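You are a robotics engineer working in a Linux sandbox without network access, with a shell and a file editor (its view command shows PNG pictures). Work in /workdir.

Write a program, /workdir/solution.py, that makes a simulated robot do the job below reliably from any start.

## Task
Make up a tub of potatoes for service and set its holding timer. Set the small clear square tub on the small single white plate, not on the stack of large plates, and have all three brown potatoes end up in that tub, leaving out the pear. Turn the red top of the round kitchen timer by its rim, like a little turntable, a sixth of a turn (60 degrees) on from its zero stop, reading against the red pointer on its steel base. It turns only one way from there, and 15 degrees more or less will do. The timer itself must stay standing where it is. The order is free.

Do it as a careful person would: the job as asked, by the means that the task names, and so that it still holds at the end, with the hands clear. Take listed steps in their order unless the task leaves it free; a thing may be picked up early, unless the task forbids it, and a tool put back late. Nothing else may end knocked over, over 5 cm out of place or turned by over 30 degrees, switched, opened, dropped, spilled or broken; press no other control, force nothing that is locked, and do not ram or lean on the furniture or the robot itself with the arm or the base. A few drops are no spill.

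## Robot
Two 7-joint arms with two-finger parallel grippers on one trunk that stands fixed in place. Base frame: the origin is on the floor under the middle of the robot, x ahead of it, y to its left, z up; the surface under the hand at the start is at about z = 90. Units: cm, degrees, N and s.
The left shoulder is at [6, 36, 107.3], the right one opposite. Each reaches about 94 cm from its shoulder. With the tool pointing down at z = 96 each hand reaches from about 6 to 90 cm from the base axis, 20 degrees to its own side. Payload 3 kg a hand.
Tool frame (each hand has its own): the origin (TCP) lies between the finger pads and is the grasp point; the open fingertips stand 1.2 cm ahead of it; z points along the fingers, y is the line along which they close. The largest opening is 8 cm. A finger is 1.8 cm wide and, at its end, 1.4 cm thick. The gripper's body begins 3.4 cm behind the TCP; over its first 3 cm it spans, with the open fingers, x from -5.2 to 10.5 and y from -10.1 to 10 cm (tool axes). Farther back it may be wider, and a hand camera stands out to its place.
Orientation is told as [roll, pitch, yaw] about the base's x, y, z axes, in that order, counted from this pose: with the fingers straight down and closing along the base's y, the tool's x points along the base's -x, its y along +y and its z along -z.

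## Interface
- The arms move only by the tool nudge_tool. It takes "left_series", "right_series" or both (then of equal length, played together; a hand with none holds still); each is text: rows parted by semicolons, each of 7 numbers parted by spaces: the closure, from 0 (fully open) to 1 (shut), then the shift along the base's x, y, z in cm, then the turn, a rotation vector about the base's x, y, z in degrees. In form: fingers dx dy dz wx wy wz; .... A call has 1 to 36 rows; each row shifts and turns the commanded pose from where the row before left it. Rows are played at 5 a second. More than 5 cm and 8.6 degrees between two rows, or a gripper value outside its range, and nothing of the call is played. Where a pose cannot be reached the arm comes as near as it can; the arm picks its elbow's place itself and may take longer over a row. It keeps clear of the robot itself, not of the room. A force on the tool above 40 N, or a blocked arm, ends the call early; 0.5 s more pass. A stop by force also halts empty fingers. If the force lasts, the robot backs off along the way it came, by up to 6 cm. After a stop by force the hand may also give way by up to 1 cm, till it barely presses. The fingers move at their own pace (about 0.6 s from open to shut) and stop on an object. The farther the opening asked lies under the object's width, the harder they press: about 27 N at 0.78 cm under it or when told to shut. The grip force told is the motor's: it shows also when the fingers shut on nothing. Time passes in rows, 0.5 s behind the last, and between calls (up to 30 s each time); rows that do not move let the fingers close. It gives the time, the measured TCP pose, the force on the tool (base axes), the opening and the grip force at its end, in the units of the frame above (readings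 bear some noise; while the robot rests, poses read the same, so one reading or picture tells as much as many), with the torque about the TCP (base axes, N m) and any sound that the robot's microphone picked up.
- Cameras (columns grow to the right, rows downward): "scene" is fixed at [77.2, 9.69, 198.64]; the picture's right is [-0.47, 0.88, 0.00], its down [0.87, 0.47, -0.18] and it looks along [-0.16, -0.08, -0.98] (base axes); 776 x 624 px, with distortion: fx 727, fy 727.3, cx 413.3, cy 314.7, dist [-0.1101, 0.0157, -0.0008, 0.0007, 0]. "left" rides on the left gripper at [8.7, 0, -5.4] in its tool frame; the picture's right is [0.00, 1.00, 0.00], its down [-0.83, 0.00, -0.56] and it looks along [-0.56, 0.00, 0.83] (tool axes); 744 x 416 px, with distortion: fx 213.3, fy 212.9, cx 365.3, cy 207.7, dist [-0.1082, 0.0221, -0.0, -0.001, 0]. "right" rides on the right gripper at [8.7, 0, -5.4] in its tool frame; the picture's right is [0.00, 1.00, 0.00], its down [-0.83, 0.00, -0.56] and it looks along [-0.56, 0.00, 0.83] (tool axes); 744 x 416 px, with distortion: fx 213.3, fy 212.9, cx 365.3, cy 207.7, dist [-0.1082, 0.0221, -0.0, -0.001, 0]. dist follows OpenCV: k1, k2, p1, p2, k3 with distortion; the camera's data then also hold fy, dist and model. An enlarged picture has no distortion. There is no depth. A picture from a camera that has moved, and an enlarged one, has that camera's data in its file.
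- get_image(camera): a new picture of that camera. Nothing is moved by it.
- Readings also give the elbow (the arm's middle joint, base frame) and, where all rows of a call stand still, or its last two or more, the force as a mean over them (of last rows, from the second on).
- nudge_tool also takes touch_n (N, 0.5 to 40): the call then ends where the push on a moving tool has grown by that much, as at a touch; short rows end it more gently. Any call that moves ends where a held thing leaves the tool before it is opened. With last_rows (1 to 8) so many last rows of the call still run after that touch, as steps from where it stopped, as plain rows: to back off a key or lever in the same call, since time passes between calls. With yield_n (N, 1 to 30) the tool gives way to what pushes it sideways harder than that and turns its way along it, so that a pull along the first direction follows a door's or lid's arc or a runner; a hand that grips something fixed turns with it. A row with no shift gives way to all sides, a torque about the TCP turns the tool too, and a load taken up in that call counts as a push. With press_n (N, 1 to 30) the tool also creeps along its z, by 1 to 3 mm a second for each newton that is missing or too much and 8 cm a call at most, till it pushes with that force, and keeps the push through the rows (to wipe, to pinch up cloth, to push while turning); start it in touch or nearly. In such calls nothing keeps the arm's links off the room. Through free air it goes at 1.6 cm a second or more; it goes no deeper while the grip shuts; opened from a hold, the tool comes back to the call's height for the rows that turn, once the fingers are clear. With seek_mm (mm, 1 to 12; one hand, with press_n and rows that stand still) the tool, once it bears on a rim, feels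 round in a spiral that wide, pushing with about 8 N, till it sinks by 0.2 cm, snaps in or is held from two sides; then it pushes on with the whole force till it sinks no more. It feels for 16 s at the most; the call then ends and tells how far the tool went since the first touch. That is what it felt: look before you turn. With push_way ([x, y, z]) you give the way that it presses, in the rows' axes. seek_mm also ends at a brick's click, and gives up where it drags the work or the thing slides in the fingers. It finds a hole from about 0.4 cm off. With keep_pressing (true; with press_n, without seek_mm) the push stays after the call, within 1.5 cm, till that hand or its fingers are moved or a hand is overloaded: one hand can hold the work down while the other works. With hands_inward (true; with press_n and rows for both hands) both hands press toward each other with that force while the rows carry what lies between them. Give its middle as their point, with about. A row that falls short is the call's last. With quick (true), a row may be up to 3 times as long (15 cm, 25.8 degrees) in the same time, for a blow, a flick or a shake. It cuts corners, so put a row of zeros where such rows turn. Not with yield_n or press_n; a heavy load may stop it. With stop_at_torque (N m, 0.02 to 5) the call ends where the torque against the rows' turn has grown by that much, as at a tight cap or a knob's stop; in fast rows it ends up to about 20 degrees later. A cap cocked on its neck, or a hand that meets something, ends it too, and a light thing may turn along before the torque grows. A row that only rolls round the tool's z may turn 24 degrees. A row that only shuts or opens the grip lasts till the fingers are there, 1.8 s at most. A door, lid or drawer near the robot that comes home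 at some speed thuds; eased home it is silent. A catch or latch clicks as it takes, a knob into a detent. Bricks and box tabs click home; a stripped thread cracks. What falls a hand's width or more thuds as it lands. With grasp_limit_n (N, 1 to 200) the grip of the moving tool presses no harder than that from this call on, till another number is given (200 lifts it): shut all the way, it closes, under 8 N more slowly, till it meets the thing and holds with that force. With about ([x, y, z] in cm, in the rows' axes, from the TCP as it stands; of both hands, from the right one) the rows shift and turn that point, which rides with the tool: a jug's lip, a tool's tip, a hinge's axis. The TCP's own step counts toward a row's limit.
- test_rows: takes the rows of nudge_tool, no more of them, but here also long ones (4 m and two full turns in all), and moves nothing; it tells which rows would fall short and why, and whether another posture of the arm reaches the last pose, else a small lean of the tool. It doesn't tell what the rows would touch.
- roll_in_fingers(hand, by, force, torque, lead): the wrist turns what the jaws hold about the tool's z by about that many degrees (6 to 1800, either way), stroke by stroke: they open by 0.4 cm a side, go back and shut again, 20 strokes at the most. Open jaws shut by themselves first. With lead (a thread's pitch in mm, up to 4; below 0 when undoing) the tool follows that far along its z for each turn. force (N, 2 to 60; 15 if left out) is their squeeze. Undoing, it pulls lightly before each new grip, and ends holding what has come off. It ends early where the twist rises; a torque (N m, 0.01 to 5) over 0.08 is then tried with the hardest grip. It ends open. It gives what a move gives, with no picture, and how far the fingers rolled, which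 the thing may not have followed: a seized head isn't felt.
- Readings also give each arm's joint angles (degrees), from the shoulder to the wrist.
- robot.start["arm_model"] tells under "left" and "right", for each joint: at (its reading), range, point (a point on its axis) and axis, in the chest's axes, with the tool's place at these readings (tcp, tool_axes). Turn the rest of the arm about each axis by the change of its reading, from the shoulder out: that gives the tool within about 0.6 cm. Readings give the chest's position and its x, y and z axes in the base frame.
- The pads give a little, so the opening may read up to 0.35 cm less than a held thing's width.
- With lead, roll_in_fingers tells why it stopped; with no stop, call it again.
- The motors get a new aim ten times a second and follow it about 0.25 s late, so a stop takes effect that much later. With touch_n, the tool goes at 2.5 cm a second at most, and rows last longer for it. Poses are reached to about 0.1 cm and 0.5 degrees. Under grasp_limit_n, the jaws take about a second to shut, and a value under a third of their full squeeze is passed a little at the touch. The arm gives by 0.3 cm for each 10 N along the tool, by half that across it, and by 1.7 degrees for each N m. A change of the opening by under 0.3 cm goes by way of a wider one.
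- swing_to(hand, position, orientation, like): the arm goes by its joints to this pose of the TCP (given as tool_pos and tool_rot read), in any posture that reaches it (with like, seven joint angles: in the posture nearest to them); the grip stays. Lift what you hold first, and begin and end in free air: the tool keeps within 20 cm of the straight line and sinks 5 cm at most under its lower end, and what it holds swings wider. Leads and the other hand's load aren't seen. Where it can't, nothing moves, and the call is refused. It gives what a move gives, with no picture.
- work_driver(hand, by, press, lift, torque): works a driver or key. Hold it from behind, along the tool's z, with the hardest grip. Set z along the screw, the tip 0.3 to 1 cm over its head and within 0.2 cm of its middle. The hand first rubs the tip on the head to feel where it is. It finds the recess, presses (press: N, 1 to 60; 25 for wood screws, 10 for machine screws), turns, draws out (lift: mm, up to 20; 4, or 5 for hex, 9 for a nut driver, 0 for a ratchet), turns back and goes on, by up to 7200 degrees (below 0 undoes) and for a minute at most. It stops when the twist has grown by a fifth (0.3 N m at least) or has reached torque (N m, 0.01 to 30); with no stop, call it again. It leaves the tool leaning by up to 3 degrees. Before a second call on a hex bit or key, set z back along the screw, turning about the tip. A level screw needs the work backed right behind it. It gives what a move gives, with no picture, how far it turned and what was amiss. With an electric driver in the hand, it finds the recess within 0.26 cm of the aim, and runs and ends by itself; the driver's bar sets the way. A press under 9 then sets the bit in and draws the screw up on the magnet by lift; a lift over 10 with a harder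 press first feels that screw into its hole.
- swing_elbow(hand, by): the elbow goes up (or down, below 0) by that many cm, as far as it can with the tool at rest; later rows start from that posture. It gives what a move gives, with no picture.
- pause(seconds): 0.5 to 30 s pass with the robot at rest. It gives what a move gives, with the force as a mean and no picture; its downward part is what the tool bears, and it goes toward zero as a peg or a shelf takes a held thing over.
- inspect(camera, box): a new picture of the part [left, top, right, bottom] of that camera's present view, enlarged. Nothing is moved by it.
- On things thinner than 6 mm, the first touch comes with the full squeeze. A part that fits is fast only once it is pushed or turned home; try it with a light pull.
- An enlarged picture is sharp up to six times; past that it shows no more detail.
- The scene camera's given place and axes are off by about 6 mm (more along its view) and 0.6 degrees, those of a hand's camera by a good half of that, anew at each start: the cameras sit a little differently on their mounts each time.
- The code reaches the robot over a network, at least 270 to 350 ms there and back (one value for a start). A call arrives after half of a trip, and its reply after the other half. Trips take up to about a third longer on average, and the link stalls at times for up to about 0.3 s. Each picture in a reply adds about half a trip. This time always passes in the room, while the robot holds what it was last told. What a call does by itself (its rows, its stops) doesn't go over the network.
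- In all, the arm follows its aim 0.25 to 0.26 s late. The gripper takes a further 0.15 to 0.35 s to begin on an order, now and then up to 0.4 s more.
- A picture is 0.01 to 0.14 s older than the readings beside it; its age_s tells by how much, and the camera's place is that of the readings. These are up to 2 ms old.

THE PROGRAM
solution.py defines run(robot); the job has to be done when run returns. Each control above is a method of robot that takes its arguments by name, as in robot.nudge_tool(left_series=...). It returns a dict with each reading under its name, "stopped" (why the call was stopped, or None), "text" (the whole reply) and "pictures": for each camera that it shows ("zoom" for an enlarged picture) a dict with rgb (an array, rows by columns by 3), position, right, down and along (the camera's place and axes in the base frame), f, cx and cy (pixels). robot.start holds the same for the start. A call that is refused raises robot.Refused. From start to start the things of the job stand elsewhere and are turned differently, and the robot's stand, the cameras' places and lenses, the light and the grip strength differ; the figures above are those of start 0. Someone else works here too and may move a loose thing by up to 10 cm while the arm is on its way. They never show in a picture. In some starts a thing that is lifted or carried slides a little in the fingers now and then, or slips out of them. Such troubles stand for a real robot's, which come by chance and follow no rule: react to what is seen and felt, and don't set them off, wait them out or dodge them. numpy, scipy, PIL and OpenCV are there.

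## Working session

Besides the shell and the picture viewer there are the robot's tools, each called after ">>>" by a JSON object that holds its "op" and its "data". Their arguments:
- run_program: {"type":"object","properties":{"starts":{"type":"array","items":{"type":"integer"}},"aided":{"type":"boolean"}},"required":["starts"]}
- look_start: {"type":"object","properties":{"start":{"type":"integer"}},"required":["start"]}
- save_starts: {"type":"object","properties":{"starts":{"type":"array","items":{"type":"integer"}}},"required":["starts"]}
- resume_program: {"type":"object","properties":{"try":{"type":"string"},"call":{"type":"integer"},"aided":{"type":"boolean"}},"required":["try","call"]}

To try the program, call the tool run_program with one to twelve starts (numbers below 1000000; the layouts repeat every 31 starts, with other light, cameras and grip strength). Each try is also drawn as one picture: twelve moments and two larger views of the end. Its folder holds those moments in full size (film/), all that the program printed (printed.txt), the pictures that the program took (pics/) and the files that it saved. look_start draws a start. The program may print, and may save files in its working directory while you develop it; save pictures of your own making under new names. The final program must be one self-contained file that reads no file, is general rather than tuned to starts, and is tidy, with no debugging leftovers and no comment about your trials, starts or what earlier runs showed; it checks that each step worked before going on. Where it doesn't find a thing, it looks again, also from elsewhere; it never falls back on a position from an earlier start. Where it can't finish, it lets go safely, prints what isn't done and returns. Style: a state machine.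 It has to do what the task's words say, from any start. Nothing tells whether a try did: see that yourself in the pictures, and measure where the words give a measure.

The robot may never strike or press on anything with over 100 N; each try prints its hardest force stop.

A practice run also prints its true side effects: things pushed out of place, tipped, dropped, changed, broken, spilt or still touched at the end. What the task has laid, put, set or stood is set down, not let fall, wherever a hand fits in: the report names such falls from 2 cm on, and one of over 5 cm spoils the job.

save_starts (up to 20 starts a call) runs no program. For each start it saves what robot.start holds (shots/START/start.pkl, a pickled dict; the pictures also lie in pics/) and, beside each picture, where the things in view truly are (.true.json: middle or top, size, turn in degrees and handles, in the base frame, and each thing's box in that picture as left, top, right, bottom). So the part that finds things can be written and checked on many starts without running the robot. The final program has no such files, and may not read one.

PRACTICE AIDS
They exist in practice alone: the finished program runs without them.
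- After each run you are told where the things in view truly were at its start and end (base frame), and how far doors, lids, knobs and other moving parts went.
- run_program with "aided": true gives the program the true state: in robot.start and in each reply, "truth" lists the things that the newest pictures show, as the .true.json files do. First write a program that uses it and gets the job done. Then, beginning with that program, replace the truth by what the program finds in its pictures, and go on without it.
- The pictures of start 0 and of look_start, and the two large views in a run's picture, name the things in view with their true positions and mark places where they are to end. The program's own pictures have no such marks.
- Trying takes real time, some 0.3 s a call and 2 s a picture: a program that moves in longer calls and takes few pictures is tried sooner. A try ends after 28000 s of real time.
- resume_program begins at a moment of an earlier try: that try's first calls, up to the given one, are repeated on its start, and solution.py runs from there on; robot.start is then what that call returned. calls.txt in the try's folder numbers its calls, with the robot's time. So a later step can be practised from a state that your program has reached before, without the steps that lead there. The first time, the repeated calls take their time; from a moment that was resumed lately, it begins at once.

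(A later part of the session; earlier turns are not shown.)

```bash
cd /workdir; cat src/a_head.py src/b_geom.py src/c_vision.py
```

```text
"""Make up a tub of potatoes on the side plate and set the kitchen timer.

A state machine (class Job) looks at the counter, takes the next thing that is
not done, does it and looks again. Lengths are in cm and angles in degrees, in
the robot's base frame.
"""
from collections import Counter
from dataclasses import dataclass
from itertools import product

import cv2
import numpy as np
from scipy import ndimage
from scipy.spatial import Delaunay
from scipy.spatial.transform import Rotation

COUNTER_Z = 90.0
WORK_AREA = (42.0, 98.0, -52.0, 56.0)  # x from, x to, y from, y to

PLATE_RADIUS, PLATE_HEIGHT = 9.93, 1.9
STACK_RADIUS, STACK_HEIGHT = 13.5, 4.3
TUB_OUTER, TUB_INNER = (8.8, 8.1, 3.4), (7.25, 6.58, 2.1)  # half sides, corner radius
TUB_HEIGHT, TUB_FLANGE = 10.0, 0.4
TUB_TAPER = 5.0
TUB_SEAT = 1.0  # how much higher the tub stands on the plate
POTATO = (4.55, 3.25, 2.65)  # half axes
POTATOES = 3
TIMER_RADIUS, TIMER_HEIGHT = 3.1, 6.3
TIMER_GOAL, TIMER_SLACK = 60.0, 8.0
TIMER_RATE = 0.1  # degrees a second that it runs back
TIMER_LEAD = 2.0  # what it runs back during the last checks
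TIMER_GIVE = 4.0  # what a turn loses in the fingers and at the base


# ---------------------------------------------------------------- geometry

def heading(degrees):
    """Level unit vector at that angle from the base's x."""
    return np.array([np.cos(np.radians(degrees)), np.sin(np.radians(degrees))])


def bearing(vector):
    return float(np.degrees(np.arctan2(vector[1], vector[0])))


def wrap(angle, period=360.0):
    return (angle + period / 2) % period - period / 2


def turned(points, degrees):
    c, s = heading(degrees)
    return np.asarray(points) @ np.array([[c, s], [-s, c]])


def distance(a, b):
    return float(np.linalg.norm(np.subtract(a, b)))


def at_height(xy, z):
    xy = np.asarray(xy, float)
    return np.concatenate([xy, np.full(xy.shape[:-1] + (1,), z)], axis=-1)


def box_distance(points, shape):
    """Signed distance of level points from a rounded rectangle."""
    half_x, half_y, radius = shape
    q = np.abs(points) - (half_x - radius, half_y - radius)
    return np.linalg.norm(np.maximum(q, 0), axis=-1) + np.minimum(q.max(axis=-1), 0) - radius


def outline(shape, spacing=0.4):
    """Points and outward normals round a rounded rectangle (or a circle)."""
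    half_x, half_y, radius = shape
    corner = np.array([half_x - radius, half_y - radius])
    points, normals = [], []
    signs = [(1, 1), (-1, 1), (-1, -1), (1, -1)]
    for k, sign in enumerate(signs):
        arc = heading(90 * k + np.arange(0, 90, np.degrees(spacing / radius))).T
        start, end = corner * sign, corner * signs[(k + 1) % 4]
        shares = np.linspace(0, 1, int(distance(start, end) / spacing), endpoint=False)
        normal = heading(90 * k + 90)
        points += [start + radius * arc, start + np.outer(shares, end - start) + radius * normal]
        normals += [arc, np.tile(normal, (len(shares), 1))]
    return np.vstack(points), np.vstack(normals)


@dataclass(eq=False)
class Thing:
    kind: str
    xy: np.ndarray
    yaw: float = 0.0
    top: float = COUNTER_Z
    quality: float = 1.0
    slope: tuple = (0.0, 0.0)  # how its top rises along x and y


# ------------------------------------------------------------------ vision

class Grid:
    """A level raster over part of the counter; rows run along x."""

    def __init__(self, area, step):
        self.step = step
        self.origin = np.array([area[0], area[2]])
        axes = np.arange(area[0], area[1], step), np.arange(area[2], area[3], step)
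        self.xy = np.stack(np.meshgrid(*axes, indexing="ij"), axis=-1)

    @classmethod
    def around(cls, xy, half, step):
        return cls((xy[0] - half, xy[0] + half, xy[1] - half, xy[1] + half), step)

    def sample(self, raster, points):
        cells = ((points - self.origin) / self.step).astype(np.float32)
        return cv2.remap(raster, cells[..., 1], cells[..., 0], cv2.INTER_LINEAR)

    def least(self, raster, width):
        """Each cell's least value over a square of that width."""
        return ndimage.minimum_filter(raster, int(width / self.step) | 1)


class View:
    """One white-balanced picture, with its camera and the parts that show the room."""

    HUES = {"potato": (19, 50), "timer": (-16, 14), "pear": (55, 100)}

    def __init__(self, picture, shift=0.0):
        self.camera = picture
        self.position = np.asarray(picture["position"], float) + shift
        rgb = picture["rgb"].astype(np.float32)
        grey = rgb.mean(axis=2)
        neutral = (grey > 25) & (rgb.max(axis=2) < 240) & (np.ptp(rgb, axis=2) < 0.4 * grey)
        if neutral.any():
            rgb /= np.median(rgb[neutral] / grey[neutral][:, None], axis=0)
        self.rgb, self.grey = rgb, rgb.mean(axis=2)
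        self.hsv = cv2.cvtColor(cv2.GaussianBlur(rgb, (0, 0), 0.8) / 255, cv2.COLOR_RGB2HSV)
        self.open = np.ones(grey.shape, np.float32)

    def covered(self, points):
        """Mask of the pixels that the convex body with these corners covers."""
        mask = np.zeros(self.open.shape, np.uint8)
        pixels = self.project(points)
        pixels = pixels[pixels[:, 0] > -999].astype(np.int32)
        if len(pixels) > 2:
            cv2.fillConvexPoly(mask, cv2.convexHull(pixels), 1)
        return mask > 0

    def hide_hand(self, tcp, axes, opening, with_potato=False):
        bodies = [[(x, side * (opening / 2 + y), z) for x in (-1.1, 1.1)
                   for y, z in ((-0.1, 1.3), (1.6, 1.3), (3.0, -2.2), (3.0, -3.4), (0.8, -3.4))]
                  for side in (-1, 1)]
        if with_potato:
            bodies.append([*product((-5, 5), (-2.5, 2.5), (-1, 2.5)),
                           *product((-3, 3), (-3.6, 3.6), (-2.2, 3.6))])
        for body in bodies:
            self.open[self.covered(tcp + np.array(body) @ axes.T)] = 0
        self.open[int(self.project(tcp + axes @ (1.8, 0.0, -3.0))[1]):] = 0

    def shows(self, xy, radius, z):
        """Whether most of a level disc lies in open view."""
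        disc = xy + radius * heading(np.arange(0, 360, 30)).T
        return self.sample(at_height(disc, z)[None], self.open)[0].mean() > 0.7

    def project(self, points):
        """Pixels of base points; far outside the picture for those that it cannot show."""
        c = self.camera
        offset = np.asarray(points, float) - self.position
        depth = np.maximum(offset @ c["along"], 1e-3)
        x, y = offset @ c["right"] / depth, offset @ c["down"] / depth
        r2 = x * x + y * y
        if c.get("dist") is not None:
            k1, k2, p1, p2, k3 = c["dist"]
            gain = 1 + r2 * (k1 + r2 * (k2 + r2 * k3))
            x, y = (x * gain + 2 * p1 * x * y + p2 * (r2 + 2 * x * x),
                    y * gain + p1 * (r2 + 2 * y * y) + 2 * p2 * x * y)
        pixels = np.stack([c["f"] * x + c["cx"], c.get("fy", c["f"]) * y + c["cy"]], axis=-1)
        return np.where((r2 < 5)[..., None], pixels, -1e3)

    def sample(self, points, *images):
        pixels = self.project(points).astype(np.float32)
        return [cv2.remap(image, pixels[..., 0], pixels[..., 1], cv2.INTER_LINEAR)
                for image in images]

    def colour(self, kind):
        low, high = self.HUES[kind]
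        hue = wrap(self.hsv[..., 0])
        vivid = (self.hsv[..., 1] > 0.36) & (self.hsv[..., 2] > 0.1)
        return (vivid & (hue > low) & (hue < high)).astype(np.float32) * self.open

    def edges(self, grid, heights, clear):
        """Edges in the plane at these heights: their direction away from a rim, and their weight.

        A white rim is lighter than what lies beside it. A clear rim is faint: it lightens a dark
        background and dims a bright one.
        """
        grey, shown, chroma = self.sample(np.dstack([grid.xy, heights]), self.grey, self.open,
                                          np.ascontiguousarray(self.hsv[..., 1]))
        tone = cv2.GaussianBlur(np.log(grey + 12), (0, 0), 0.15 / grid.step)
        along_x, along_y = np.gradient(tone, grid.step)
        sign = grid.least((shown > 0.99) & (chroma < 0.36), 0.8).astype(np.float32)
        contrast = 0.25
        if clear:
            level = np.median(self.grey[self.open > 0])
            low, high = grid.least(grey, 0.6), -grid.least(-grey, 0.6)
            faint = grid.least(high - low < 0.8 * level, 0.4)
            sign *= faint * ((low < 1.8 * level) - 0.7 * (low > 2.5 * level))
            contrast = np.where(sign < 0, 0.035, 0.07)
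        gain = -sign / np.sqrt(along_x ** 2 + along_y ** 2 + contrast ** 2)
        return np.dstack([gain * along_x, gain * along_y, np.abs(sign)]).astype(np.float32)


FINGER_EDGES = (  # ends in tool axes (y from the pad's face), and whether dark turns light there
    ((0.9, 0.93, 0.9), (0.9, 0.93, -0.4), True),
    ((0.8, 0.93, -0.5), (-0.7, 0.93, -0.5), True),
    ((0.9, 0.1, 0.95), (0.9, 1.3, 0.95), False),
    ((0.9, 1.42, 0.9), (0.9, 1.42, -0.4), False),
    ((0.9, 1.5, -0.6), (0.9, 2.6, -2.1), False),
    ((0.9, 2.65, -2.3), (0.9, 2.65, -3.0), False),
)


def mount_error(view, tcp, axes, opening):
    """How far a hand camera truly sits from its given place (tool axes), read off the fingers."""
    middles, sides, signed = [], [], []
    for side, (start, end, dark_to_light) in product((-1, 1), FINGER_EDGES):
        line = (np.linspace(start, end, 8) + (0, opening / 2, 0)) * (1, side, 1)
        points = tcp + line @ axes.T
        across = np.cross(points[-1] - points[0], points[0] - view.position) * side
        middles.append(points)
        sides.append(np.tile(0.06 * across / np.linalg.norm(across), (len(points), 1)))
        signed += [dark_to_light] * len(points)
    middles, sides, signed = np.vstack(middles), np.vstack(sides), np.array(signed)
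    tone = cv2.GaussianBlur(np.log(view.grey + 12), (0, 0), 0.7)

    def match(errors):
        points = middles - (np.atleast_2d(errors) @ axes.T)[:, None]
        step = view.sample(points + sides, tone)[0] - view.sample(points - sides, tone)[0]
        step = step / np.hypot(step, 0.35)
        return np.where(signed, 2 * step, np.abs(step)).mean(axis=1)

    best = np.zeros(3)
    for span, count in ((1.35, 19), (0.2, 11), (0.04, 5)):
        errors = best + np.array(list(product(np.linspace(-span, span, count), repeat=3)))
        scores = match(errors)
        best = errors[scores.argmax()]
    return best, scores.max()


def lumps(view, kind, height, depth, size, ignored):
    """Rounded things of a colour, as (middle, yaw, half axes, whole), for the plane at height.

    depth is their vertical half axis and size their level half axes. A blob that is large
    enough for several is split.
    """
    grid = Grid(WORK_AREA, 0.15)
    heeded = view.open * ~ignored
    mask, shown = view.sample(at_height(grid.xy, height), view.colour(kind) * heeded, heeded)
    mask = ndimage.binary_fill_holes(ndimage.binary_opening(mask > 0.5, iterations=3))
    border = ~ndimage.binary_erosion(shown > 0.99, iterations=3)
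    labels, count = ndimage.label(mask)
    rise = view.position[2] - height
    found = []
    for label in range(1, count + 1):
        blob = labels == label
        slant = np.linalg.norm(grid.xy[blob].mean(axis=0) - view.position[:2]) / rise
        single = np.pi * np.prod(size) * np.hypot(1, slant * depth / np.mean(size))
        share = blob.sum() * grid.step ** 2 / single
        if share < 0.3:
            continue
        for part in split_blob(blob, int(np.clip(share + 0.35, 1, POTATOES)), size[1] / grid.step):
            points = grid.xy[part]
            seen = points.mean(axis=0)
            offset = (view.position[:2] - seen) * (1 - (depth / rise) ** 2)
            middle = view.position[:2] - offset
            shift = seen - middle
            form = ((4 * np.cov(points.T) - np.outer(shift, shift)) * (rise ** 2 - depth ** 2)
                    - depth ** 2 * np.outer(offset, offset)) / rise ** 2
            squares, axes = np.linalg.eigh(form)
            halves = np.sqrt(np.maximum(squares[::-1], 0))
            found.append((middle, bearing(axes[:, 1]), halves, not (part & border).any()))
    return found


def split_blob(blob, parts, radius):
    """Part a blob at its waists into that many pieces."""
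    if parts == 1:
        return [blob]
    depth = ndimage.distance_transform_edt(blob)
    cells = np.argwhere(blob)
    inner = depth[blob]
    for level in np.arange(0.3, 1.2, 0.05) * radius:
        cores, count = ndimage.label(depth > level)
        if count >= parts:
            nearest = ndimage.distance_transform_edt(cores == 0, return_distances=False,
                                                     return_indices=True)
            return [blob & (cores[tuple(nearest)] == k + 1) for k in range(count)]
    criteria = (cv2.TERM_CRITERIA_MAX_ITER, 30, 0)
    _, owner, _ = cv2.kmeans(cells.astype(np.float32), parts, None, criteria, 3,
                             cv2.KMEANS_PP_CENTERS)
    owners = np.full(blob.shape, -1)
    owners[blob] = owner.ravel()
    return [owners == k for k in range(parts)]


ROUNDED = {  # height of the middle, vertical half axis, level half axes, height of the top
    "potato": (POTATO[2], POTATO[2], POTATO[:2], 2 * POTATO[2]),
    "timer": (5.4, 0.9, (TIMER_RADIUS, TIMER_RADIUS), TIMER_HEIGHT),
    "pear": (4.4, 4.4, (3.3, 3.3), 9.7),
}


def tub_space(tub):
    """Corners of the room inside the tub."""
    ring = turned(outline(TUB_INNER, 1.5)[0], tub.yaw)
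    return np.vstack([at_height(tub.xy + ring, tub.top + 1),
                      at_height(tub.xy + 0.9 * ring, tub.top - TUB_HEIGHT)])


def find_rounded(view, kind, tub=None):
    """Potatoes, timer tops or pears outside the tub; quality tells how well the shape fits."""
    height, depth, size, top = ROUNDED[kind]
    ignored = view.covered(tub_space(tub)) if tub else np.zeros(view.open.shape, bool)
    things = []
    for middle, yaw, halves, whole in lumps(view, kind, COUNTER_Z + height, depth, size, ignored):
        misfit = np.abs(halves / size - 1).max()
        things.append(Thing(kind, middle, yaw, COUNTER_Z + top, (1 - misfit) * (1 if whole else 0.6)))
    return things


def find_heap(view, tub):
    """Level points, one for each square cm, that potatoes in the tub cover as seen from above."""
    grid = Grid.around(tub.xy, 12, 1.0)
    brown = view.colour("potato") * view.covered(tub_space(tub))
    return grid.xy[view.sample(at_height(grid.xy, tub.top - TUB_HEIGHT + POTATO[2]), brown)[0] > 0.5]


class Rim:
    """A level rim of known shape, found by matching its outlines to the edges in a view."""

    STEP = 0.125

    def __init__(self, kind, outer, inner=None):
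        self.kind, self.clear = kind, inner is not None
        self.points, self.normals = outline(outer)
        if inner:
            points, normals = outline(inner)
            self.points = np.vstack([self.points, points])
            self.normals = np.vstack([self.normals, -normals])
        self.reach = np.ceil(np.linalg.norm(self.points, axis=1).max()) + 2

    def _coarse(self, grid, edges):
        """The best place and yaw on a raster of half the fineness."""
        field = np.ascontiguousarray(cv2.GaussianBlur(edges[..., :2], (0, 0), 1.6)[::2, ::2])
        half = int(self.reach / (2 * self.STEP))
        best = (-np.inf, None)
        for yaw in range(0, 180, 5) if self.clear else [0]:
            template = np.zeros((2 * half + 1, 2 * half + 1, 2), np.float32)
            cells = np.round(turned(self.points, yaw) / (2 * self.STEP)).astype(int) + half
            np.add.at(template, tuple(cells.T), turned(self.normals, yaw))
            score = cv2.matchTemplate(field, template, cv2.TM_CCORR)
            row, column = np.unravel_index(score.argmax(), score.shape)
            if score[row, column] > best[0]:
                best = (score[row, column], (*grid.xy[2 * (row + half), 2 * (column + half)], yaw))
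        return np.array(best[1])

    def _refine(self, grid, edges, pose):
        shifts = np.linspace(-1, 1, 5)
        offsets = np.array(list(product(shifts, repeat=2)))
        least_seen = (0.5 if self.clear else 0.7) * len(self.points)
        for span in (0.6, 0.25, 0.1):
            fits = []
            for yaw in pose[2] + 7 * span * shifts if self.clear else [0]:
                places = pose[:2] + span * offsets
                seen = grid.sample(edges, places[:, None] + turned(self.points, yaw))
                match = (seen[..., :2] * turned(self.normals, yaw)).sum(axis=(1, 2))
                match /= np.maximum(seen[..., 2].sum(axis=1), least_seen)
                fits.append((match.max(), *places[match.argmax()], yaw))
            quality, *pose = max(fits)
        return quality, *pose

    def find(self, view, z, near=None, within=12.0, slope=(0.0, 0.0)):
        """The best match, anywhere or near a place where its plane is at z; quality is 1 at best."""
        def height(xy):
            return z + (xy - (0 if near is None else near)) @ slope

        area = WORK_AREA if near is None else np.repeat(near, 2) + within * np.array([-1, 1, -1, 1])
        grid = Grid(area + self.reach * np.array([-1, 1, -1, 1]), self.STEP)
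        edges = view.edges(grid, height(grid.xy), self.clear)
        guess = self._coarse(grid, edges)
        quality, *xy, yaw = max(self._refine(grid, edges, guess + (0, 0, turn)) for turn in (0, 90))
        return Thing(self.kind, np.array(xy), wrap(yaw, 180), height(np.array(xy)), quality, slope)


TUB_SEEN, TUB_SURE = 0.54, 0.6  # qualities of a match
TUB_RIM = Rim("tub", TUB_OUTER, TUB_INNER)
PLATE_RIM = Rim("plate", (PLATE_RADIUS,) * 3)
STACK_RIM = Rim("stack", (STACK_RADIUS,) * 3)


def find_plate(view, near=None):
    """The single small plate, which has no larger plate's rim round it."""
    plate = PLATE_RIM.find(view, COUNTER_Z + PLATE_HEIGHT, near)
    if plate.quality < 0.45:
        return None
    stack = STACK_RIM.find(view, COUNTER_Z + STACK_HEIGHT, plate.xy, within=2.5)
    return plate if stack.quality < plate.quality else None


def find_tub(view, plate, near=None):
    """The tub: on the counter, in the plate's well, up on its rim or leaning off it."""
    rim = COUNTER_Z + TUB_HEIGHT - TUB_FLANGE
    sights = [TUB_RIM.find(view, rim, near)]
    if plate:
        apart = [distance(xy, plate.xy) for xy in (sights[0].xy, near) if xy is not None]
        if apart[0] < PLATE_RADIUS + 5:
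            sights[0].quality = 0.0
        if min(apart) < PLATE_RADIUS + 7 or sights[0].quality < TUB_SURE:
            sights += [TUB_RIM.find(view, rim + TUB_SEAT, plate.xy, 5.0),
                       TUB_RIM.find(view, rim + PLATE_HEIGHT, plate.xy, PLATE_RADIUS)]
        if max(sight.quality for sight in sights) < TUB_SURE:
            sights += [TUB_RIM.find(view, rim + 1.3, plate.xy + 14 * outward, 5.0, -0.23 * outward)
                       for outward in heading(np.arange(0, 360, 45)).T]
    tub = max(sights, key=lambda sight: sight.quality)
    tub.top += TUB_FLANGE
    return tub if tub.quality > TUB_SEEN else None


DIAL_ANGLES = np.arange(-58, 58, 0.25)  # the timer's side unrolled: columns, from the camera's side
DIAL_HEIGHTS = np.arange(6.0, 1.6, -0.025)  # and rows


def scale_patch(minutes):
    """A numeral of the timer's scale and the ticks under it, as ink on the unrolled side."""
    ink = np.zeros((60, 121), np.uint8)
    text = str(minutes)
    for k, digit in enumerate(text):
        glyph = np.zeros((200, 200), np.uint8)
        cv2.putText(glyph, digit, (20, 170), cv2.FONT_HERSHEY_COMPLEX, 6, 255, 22)
        left, top, width, height = cv2.boundingRect(glyph)
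        start = 62 + 30 * k - 15 * len(text)
        ink[4:28, start:start + 26] = cv2.resize(glyph[top:top + height, left:left + width], (26, 24),
                                                 interpolation=cv2.INTER_AREA)
    for tick in range(-2, 3):
        ink[42 if tick else 32:, 58 + 24 * tick:63 + 24 * tick] = 150 if tick else 255
    return cv2.GaussianBlur(ink.astype(np.float32), (0, 0), 1.5)


SCALE = {6 * minutes: scale_patch(minutes) for minutes in range(0, 60, 10)}


def read_timer(view, xy, expected):
    """The pointer's bearing and the degrees that the scale shows at it; None for what is not seen.

    Between numerals that fit about equally well, the expected reading decides.
    """
    facing = bearing(view.position[:2] - xy)
    ring = xy + TIMER_RADIUS * heading(facing + DIAL_ANGLES).T
    side = np.dstack([*np.broadcast_arrays(*ring.T, COUNTER_Z + DIAL_HEIGHTS[:, None])])
    rgb = view.sample(side, view.rgb)[0] + 4

    redness = cv2.blur(np.log(rgb[..., 0] / rgb[..., 1]), (9, 1))
    bar = redness[:, 18:-18] - np.maximum(redness[:, :-36], redness[:, 36:])
    bar = ndimage.minimum_filter1d(cv2.blur(bar, (1, 7)), 15, axis=0)[DIAL_HEIGHTS < 3.9]
    if bar.max() < 0.1:
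        return None, None
    pointer = DIAL_ANGLES[18:-18][bar.max(axis=0).argmax()]

    tone = np.log(rgb[DIAL_HEIGHTS > 3.1, :, 1])
    ink = cv2.morphologyEx(tone, cv2.MORPH_BLACKHAT, np.ones((1, 35), np.uint8))
    past = pointer - DIAL_ANGLES[60:-60]
    fits = []
    for degrees, patch in SCALE.items():
        match = cv2.matchTemplate(ink, patch, cv2.TM_CCOEFF_NORMED).max(axis=0) * (np.abs(past) < 35)
        reading = degrees + past[match.argmax()]
        fits.append((match.max() - abs(reading - expected) / 1500, reading))
    fit, reading = max(fits)
    return facing + pointer, reading if fit > 0.68 else None
```

```bash
cd /workdir; cat src/d_plan.py src/e_arm.py
```

```text
# ---------------------------------------------------------------- planning
# A pose is the array x, y, z, roll, pitch, yaw of a hand's TCP.

SIDE = {"left": 1, "right": -1}
SHOULDER = (6.0, 36.0, 107.3)
WRIST_BACK, WRIST_ASIDE, WRIST_REACH = 20.7, 8.8, 70.3
LAST_JOINT = (-195.0, 105.0)
FULL_OPENING, TUB_OPENING = 8.0, 6.0
BODY_BACK = 3.4  # from the TCP to the gripper's body
CAMERA = (8.7, 0.0, -5.4)
TRAVEL_Z = COUNTER_Z + 18
TUB_GRIP_Z = COUNTER_Z + TUB_HEIGHT - 2.0

SOLIDS = {  # level rounded rectangle, depth of the middle under the top, half height, rounding
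    "potato": [((4.6, 3.3, 2.8), 2.65, 2.7, 2.2)],
    "timer": [((TIMER_RADIUS,) * 3, TIMER_HEIGHT / 2, TIMER_HEIGHT / 2, 0.3)],
    "pear": [((r, r, r), depth, r, r) for r, depth in ((3.6, 6.3), (2.4, 3.7), (1.6, 1.5))],
    "tub": [(TUB_OUTER, TUB_HEIGHT / 2, TUB_HEIGHT / 2, 0.0)],
    "plate": [((PLATE_RADIUS,) * 3, PLATE_HEIGHT / 2, PLATE_HEIGHT / 2, 0.0)],
}


def pose_at(xy, z, yaw, pitch=0.0, roll=0.0):
    return np.array([xy[0], xy[1], z, roll, pitch, yaw], float)


def tool_axes(rpy):
    return Rotation.from_euler("xyz", rpy, degrees=True).as_matrix() @ np.diag([-1.0, 1.0, -1.0])


def backed(pose, length):
    """The pose drawn back along the fingers."""
    return pose - length * np.r_[tool_axes(pose[3:])[:, 2], 0, 0, 0]


def with_z(pose, z):
    return np.r_[pose[:2], z, pose[3:]]


def shoulder(hand):
    return np.multiply(SHOULDER, (1, SIDE[hand], 1))


def overreach(hand, pose):
    """How far beyond the arm's length a pose lies."""
    fingers = tool_axes(pose[3:])[:, 2]
    span = shoulder(hand) - (pose[:3] - WRIST_BACK * fingers)
    along = span @ fingers
    return np.hypot(np.linalg.norm(span - along * fingers) - WRIST_ASIDE, along) - WRIST_REACH


def reaches(hand, *poses):
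    """Whether the arm gets to all these poses with some room to spare in its joints."""
    for pose in poses:
        last_joint = SIDE[hand] * (pose[5] - bearing(pose[:2] - shoulder(hand)[:2]))
        if overreach(hand, pose) > 0 or not LAST_JOINT[0] < last_joint < LAST_JOINT[1]:
            return False
    return True


def drawn_in(hand, pose):
    """The pose, brought toward the shoulder as far as the arm's length demands."""
    inward = heading(bearing(shoulder(hand)[:2] - pose[:2]))
    return pose + 1.1 * max(overreach(hand, pose), 0) * np.r_[inward, 0, 0, 0, 0]


def yaws_along(direction):
    """All hand yaws at which the fingers close across a direction."""
    return wrap(direction, 180) + np.array([-180, 0, 180])


def overhead(hand, tub):
    """Pose from which the camera looks down into the tub."""
    for pitch, short in ((15, 2.0), (8, 3.5), (0, 5.0)):
        camera = np.r_[tub.xy - (short, 0), tub.top + 14.5]
        pose = np.r_[camera - tool_axes((0, pitch, 0)) @ CAMERA, 0, pitch, 0]
        if reaches(hand, pose):
            break
    return drawn_in(hand, pose)


def hand_points(opening):
    """Points on the side of the gripper that faces the work, in tool axes."""
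    finger = ((0, 1.2), (0.7, 1.2), (1.4, 1.2), (1.4, -0.5), (2.05, -1.35), (2.7, -2.2))
    fingers = [(x, side * (opening / 2 + y), z)
               for x, side, (y, z) in product((-0.9, 0, 0.9), (-1, 1), finger)]
    body = product((-2.2, 0, 2.2), np.linspace(-10.2, 10.2, 17), (-BODY_BACK, -6.0))
    cameras = product((-5.5, -3.5, 7.0, 9.0, 11.0), (-2, 0, 2), (-4.3,))
    return np.array([*fingers, *body, *cameras], float)


def clearance(points, things):
    """Least distance of base points from the things."""
    least = np.inf
    for thing in things:
        level = turned(points[:, :2] - thing.xy, -thing.yaw)
        for shape, depth, half_height, rounding in SOLIDS[thing.kind]:
            gaps = np.c_[box_distance(level, np.subtract(shape, rounding)),
                         np.abs(points[:, 2] - thing.top + depth) - half_height + rounding]
            gap = np.linalg.norm(np.maximum(gaps, 0), axis=1) + np.minimum(gaps.max(axis=1), 0)
            least = min(least, gap.min() - rounding)
    return least


def hand_clearance(pose, things, opening=FULL_OPENING):
    """Room round the gripper at a pose and on the last stretch of the way to it."""
    points = hand_points(opening)
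    points = np.vstack([points - (0, 0, back) for back in (0, 1.5, 3)])
    points = pose[:3] + points @ tool_axes(pose[3:]).T
    return min(clearance(points, things), points[:, 2].min() - COUNTER_Z + 0.5)


def crowding(room):
    """Cost of having only that much room."""
    return np.inf if room < 0.1 else 6 * max(0.0, 1.2 - room) ** 2


def cheapest(options, extra_cost):
    """Of options (cost, ...), the one with the least total cost, which replaces the first entry."""
    best = (np.inf,)
    for cost, *rest in sorted(options, key=lambda option: option[0]):
        if cost >= best[0]:
            break
        total = cost + extra_cost(*rest)
        if total < best[0]:
            best = (total, *rest)
    return best if np.isfinite(best[0]) else None


def yaw_cost(yaw):
    """The camera is best kept on the robot's side, away from the back of the counter."""
    return (yaw / 130) ** 2


def was_blocked(hand, pose, blocked):
    return any(hand == other and distance(pose[:2], spot[:2]) < 2.5
               and abs(wrap(pose[5] - spot[5])) < 8 and distance(pose[3:5], spot[3:5]) < 6
               for other, spot in blocked)


def plan_potato_grasp(hands, potato, others, blocked, upright=False, present=None):
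    """Cost, hand and pose for a grasp across the potato's width, if possible near the present yaw."""
    pitches = (0,) if upright else (0, -10, 10, -20, 20, -30, 30)
    rolls = (0,) if upright else (0, -8, 8, -15, 15)
    options = []
    for hand, yaw, skew, pitch, roll, slide, rise in product(
            hands, yaws_along(potato.yaw), (0, -8, 8, -16, 16), pitches, rolls, (0, -1, 1), (0, 0.3)):
        cost = (yaw_cost(yaw) + (skew / 10) ** 2 + (pitch / 14) ** 2 + (roll / 8) ** 2
                + 0.6 * abs(slide) + 2 * rise + 3 * (present is not None and abs(yaw - present) > 90))
        xy = potato.xy + slide * heading(potato.yaw)
        pose = pose_at(xy, COUNTER_Z + POTATO[2] + 0.75 + rise, yaw + skew, pitch, roll)
        if reaches(hand, pose):
            options.append((cost, hand, pose))

    def extra(hand, pose):
        if was_blocked(hand, pose, blocked) or not reaches(hand, backed(pose, 9)):
            return np.inf
        return crowding(hand_clearance(pose, others))

    return cheapest(options, extra)


def with_slope(pose, thing):
    """A pose for a thing that stands level, tipped along with the thing as it really stands."""
    tip = Rotation.from_rotvec([thing.slope[1], -thing.slope[0], 0])
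    top = at_height(thing.xy, thing.top)
    roll, pitch, yaw = (tip * Rotation.from_euler("xyz", pose[3:], degrees=True)).as_euler("xyz", degrees=True)
    return np.r_[top + tip.apply(pose[:3] - top), roll, pitch, pose[5] + wrap(yaw - pose[5])]


def plan_tub_grasp(tub, goal, others, blocked):
    """Cost, hand, pose for pinching a wall, and the pose that then stands the tub on the goal."""
    options = []
    for hand, wall in product(SIDE, range(4)):
        outward = tub.yaw + 90 * wall
        arm = TUB_INNER[wall % 2] - 0.05
        for yaw in yaws_along(outward + 90):
            roll = TUB_TAPER * np.sin(np.radians(yaw - outward))
            grasp = with_slope(pose_at(tub.xy + arm * heading(outward), tub.top - 2.0, yaw, roll=roll), tub)
            square = wrap(yaw, 90)
            for turn in (-square, 0.0):
                place = pose_at(goal + arm * heading(outward + turn), TUB_GRIP_Z + TUB_SEAT, yaw + turn,
                                roll=roll)
                cost = (yaw_cost(yaw) + yaw_cost(yaw + turn) + abs(square + turn) / 30
                        + 0.3 * SIDE[hand] * -heading(outward)[1])
                if reaches(hand, with_z(grasp, TRAVEL_Z), with_z(place, TRAVEL_Z)):
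                    options.append((cost, hand, grasp, place))

    def extra(hand, grasp, place):
        if was_blocked(hand, grasp, blocked):
            return np.inf
        return crowding(min(hand_clearance(pose, others, TUB_OPENING) for pose in (grasp, place)))

    return cheapest(options, extra)


def carried(points, grasp, pose):
    """Where points of a thing, taken at grasp, are when the hand is at pose."""
    return pose[:3] + (points - grasp[:3]) @ tool_axes(grasp[3:]) @ tool_axes(pose[3:]).T


def underside(thing):
    """Points on the lower outside of a potato or of the tub."""
    if thing.kind == "potato":
        layers = [(SOLIDS["potato"][0][0], share, POTATO[2] + drop)
                  for share, drop in ((1.0, 0.0), (0.85, 1.6), (0.5, POTATO[2]))]
    else:
        layers = [(TUB_OUTER, 1.0, TUB_FLANGE), (TUB_INNER, 1.0, 4.0), (TUB_INNER, 0.95, 7.0),
                  (TUB_INNER, 0.92, TUB_HEIGHT)]
    points = np.vstack([at_height(thing.xy + share * turned(outline(shape, 1.5)[0], thing.yaw), thing.top - drop)
                        for shape, share, drop in layers])
    level = pose_at(thing.xy, thing.top, 0)
    return carried(points, level, with_slope(level, thing))


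def plan_relay(hand, grasp, potato, loader, others, on_counter):
    """Cost and pose for laying a potato down where the loading hand can take it upright."""
    options = []
    for xy in Grid((48, 82, -26, 26), 1.5).xy.reshape(-1, 2):
        if distance(xy, potato.xy) < 4 or not on_counter(xy, 4.0):
            continue
        for yaw in range(-90, 91, 15):
            place = np.r_[xy, grasp[2:5], yaw]
            again = pose_at(xy, grasp[2], yaw)
            if reaches(hand, with_z(place, TRAVEL_Z)) and reaches(loader, with_z(again, TRAVEL_Z)):
                options.append((distance(xy, grasp[:2]) / 40 + yaw_cost(yaw), place, again))

    load = underside(potato)

    def extra(place, again):
        room = clearance(carried(load, grasp, place), others)
        if room < 1.0:
            return np.inf
        hand_room = min(hand_clearance(pose, others) for pose in (place, again))
        return crowding(room / 3) + crowding(hand_room)

    return cheapest(options, extra)


def plan_carry(hand, start, end, thing, others, on_counter):
    """Waypoints of a low way from over start to over end on which a thing clears the others."""
    load, margin = underside(thing), 1.0 if thing.kind == "tub" else 1.8
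    aside = heading(bearing(end[:2] - start[:2]) + 90)
    options = []
    for lift, swerve in product(np.arange(2.5, 15.0), (0, -4, 4, -8, 8, -12, 12)):
        middle = (start + end) / 2 + swerve * np.r_[aside, 0, 0, 0, 0]
        path = [with_z(pose, min(start[2], end[2]) + lift) for pose in (start, middle, end)]
        if (not swerve or on_counter(middle[:2], 3.0)) and reaches(hand, *path):
            options.append((lift + 0.2 * abs(swerve), path if swerve else path[::2]))

    def extra(path):
        for a, b in zip(path, path[1:]):
            for pose in np.linspace(a, b, int(np.abs(b - a).max() / 3) + 2):
                points = pose[:3] + hand_points(7.0) @ tool_axes(pose[3:]).T
                at_end = min(distance(pose[:2], stop[:2]) for stop in (start, end)) < 2
                points = np.vstack([points, carried(load, start, pose)])
                if clearance(points, others) < (0.0 if at_end else margin):
                    return np.inf
        return 0.0

    best = cheapest(options, extra)
    return best[1] if best else [with_z(pose, TRAVEL_Z) for pose in (start, end)]


def plan_drops(tub, heap, yaw):
    """Places and yaws, best first, for letting a potato down into the tub beside those in it.

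    The fingers close along a diagonal of the tub, where they have the most room.
    """
    corner = bearing(np.subtract(TUB_INNER[:2], TUB_INNER[2]))
    offsets = (-2.1, 2.1) if len(heap) < 65 else (-1.0, 0.0, 1.0)
    options = []
    for sign, offset in product((-1, 1), offsets):
        diagonal = wrap(tub.yaw + sign * corner - 90, 180)
        xy = tub.xy + offset * heading(diagonal + 90)
        beneath = np.linalg.norm(turned(heap - xy, -diagonal) / POTATO[:2], axis=1) < 1
        options.append((beneath.sum() + abs(diagonal - yaw) / 100, xy, diagonal))
    return [option[1:] for option in sorted(options, key=lambda option: option[0])]


# -------------------------------------------------------------------- arms

class Setback(Exception):
    """A step did not go as it should have."""


class Arm:
    """One arm with its gripper and camera; it keeps track of the commanded pose."""

    def __init__(self, robot, hand, readings):
        self.robot, self.hand, self.readings = robot, hand, readings
        self.aim = self.pose(near=0.0)
        self.closure = 1 - min(self.opening / FULL_OPENING, 1.0)
        self.mount_error = np.zeros(3)
        self.holding = None

    @property
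    def opening(self):
        return self.readings[f"{self.hand}_gripper_width"]

    def pose(self, near=None):
        """The measured pose, its yaw counted on from the commanded one."""
        pose = np.r_[self.readings[f"{self.hand}_tool_pos"], self.readings[f"{self.hand}_tool_rot"]]
        near = self.aim[5] if near is None else near
        pose[5] = near + wrap(pose[5] - near)
        return pose

    def _play(self, rows, **options):
        series = "; ".join(" ".join(f"{value:.4f}" for value in (self.closure, *row)) for row in rows)
        reply = self.robot.nudge_tool(**{f"{self.hand}_series": series}, **options)
        self.readings.update(reply)
        return reply["stopped"]

    def _follow(self, path, stride, dwell=0, **options):
        """Play a path, each leg eased in and out; gives why it was stopped, or None."""
        poses = [self.aim] * (1 + dwell)
        for goal in path:
            leg = goal - poses[-1]
            count = max(np.linalg.norm(leg[:3]) / stride, np.linalg.norm(leg[3:]) / (2.4 * stride))
            if count > 0.01:
                shares = np.cumsum([0.5, *np.ones(int(count)), 0.5] if count > 1 else [1.0])
                poses += list(poses[-1] + np.outer(shares / shares[-1], leg))
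        for first in range(0, len(poses) - 1, 36):
            part = poses[first:first + 37]
            rows = [np.r_[b[:3] - a[:3], Rotation.from_matrix(
                tool_axes(b[3:]) @ tool_axes(a[3:]).T).as_rotvec(degrees=True)]
                for a, b in zip(part, part[1:])]
            stopped = self._play(rows, **options)
            self.aim = part[-1] if not stopped else part[len(part) // 2]
            miss = self.pose() - self.aim
            if stopped or np.linalg.norm(miss[:3]) > 1.2 or np.abs(miss[3:]).max() > 5:
                self.aim = self.pose()
                return stopped or "it fell short"
        return None

    def move(self, *path, stride=3.0, **options):
        stopped = self._follow(path, stride, **options)
        if stopped:
            raise Setback(f"the {self.hand} arm did not get through: {stopped}")

    def feel(self, *path, force=4.0):
        """Go slowly until something is touched; gives how far short of the end that was."""
        stopped = self._follow(path, 0.5, touch_n=force)
        if stopped and "as much as was asked" not in stopped:
            raise Setback(f"the {self.hand} arm did not get through: {stopped}")
        return distance(self.aim[:3], path[-1][:3])

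    def rise(self):
        if self.aim[2] < TRAVEL_Z - 0.5:
            self.move(drawn_in(self.hand, with_z(self.aim, TRAVEL_Z)))

    def travel(self, goal):
        """Take the hand to a pose, above the things on the counter and within the arm's reach."""
        self.rise()
        way = np.linspace(self.aim, with_z(goal, max(TRAVEL_Z, goal[2])), 5)[1:]
        if all(overreach(self.hand, pose) <= 0 for pose in way):
            way = way[-1:]
        self.move(*[drawn_in(self.hand, pose) for pose in way], goal)

    def untwist(self):
        """Bring the upper arm back to its plain posture if it has drifted round; in free air only."""
        joints = list(self.readings[f"{self.hand}_joint angles"])
        if abs(joints[2]) > 25:
            joints[:3] = joints[0] + joints[2], 0.0, 0.0
            self.readings.update(self.robot.swing_to(
                hand=self.hand, position=self.aim[:3].tolist(), orientation=wrap(self.aim[3:]).tolist(),
                like=joints))

    def settle(self):
        """Stand still a moment, and forget a thing that is no longer between the fingers."""
        self._play(np.zeros((2, 6)))
        if self.opening < 0.15:
            self.holding = None

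    def carry(self, *path, stride):
        self.move(*path, stride=stride)
        if self.opening < 0.15:
            raise Setback(f"the {self.holding} has slipped out of the fingers")

    def open_to(self, width):
        self.closure = 1 - min(width / FULL_OPENING, 1.0)
        self.holding = None
        self._play(np.zeros((2, 6)))

    def shut(self, force=200):
        self.closure = 1.0
        self._play(np.zeros((2, 6)), grasp_limit_n=force)
        return self.opening

    def _picture(self):
        return self.robot.get_image(camera=self.hand)["pictures"][self.hand]

    def calibrate(self, picture=None):
        """Find where the camera truly sits; tells whether the fingers were clearly seen."""
        view = View(picture or self._picture())
        pose = self.pose()
        error, match = mount_error(view, pose[:3], tool_axes(pose[3:]), self.opening)
        if match > 0.8:
            self.mount_error = error
        return match > 0.8

    def look(self):
        picture, pose = self._picture(), self.pose()
        view = View(picture, tool_axes(pose[3:]) @ self.mount_error)
        view.hide_hand(pose[:3], tool_axes(pose[3:]), self.opening, self.holding == "potato")
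        return view

    def look_closely(self, view, points):
        """An enlarged picture of the part of the present view that holds these points."""
        pixels = np.clip(view.project(points), 0, np.array(view.open.shape[::-1]) - 1)
        box = [int(value) for value in (*pixels.min(axis=0), *pixels.max(axis=0))]
        picture = self.robot.inspect(camera=self.hand, box=box)["pictures"]["zoom"]
        return View(picture, tool_axes(self.aim[3:]) @ self.mount_error)
```

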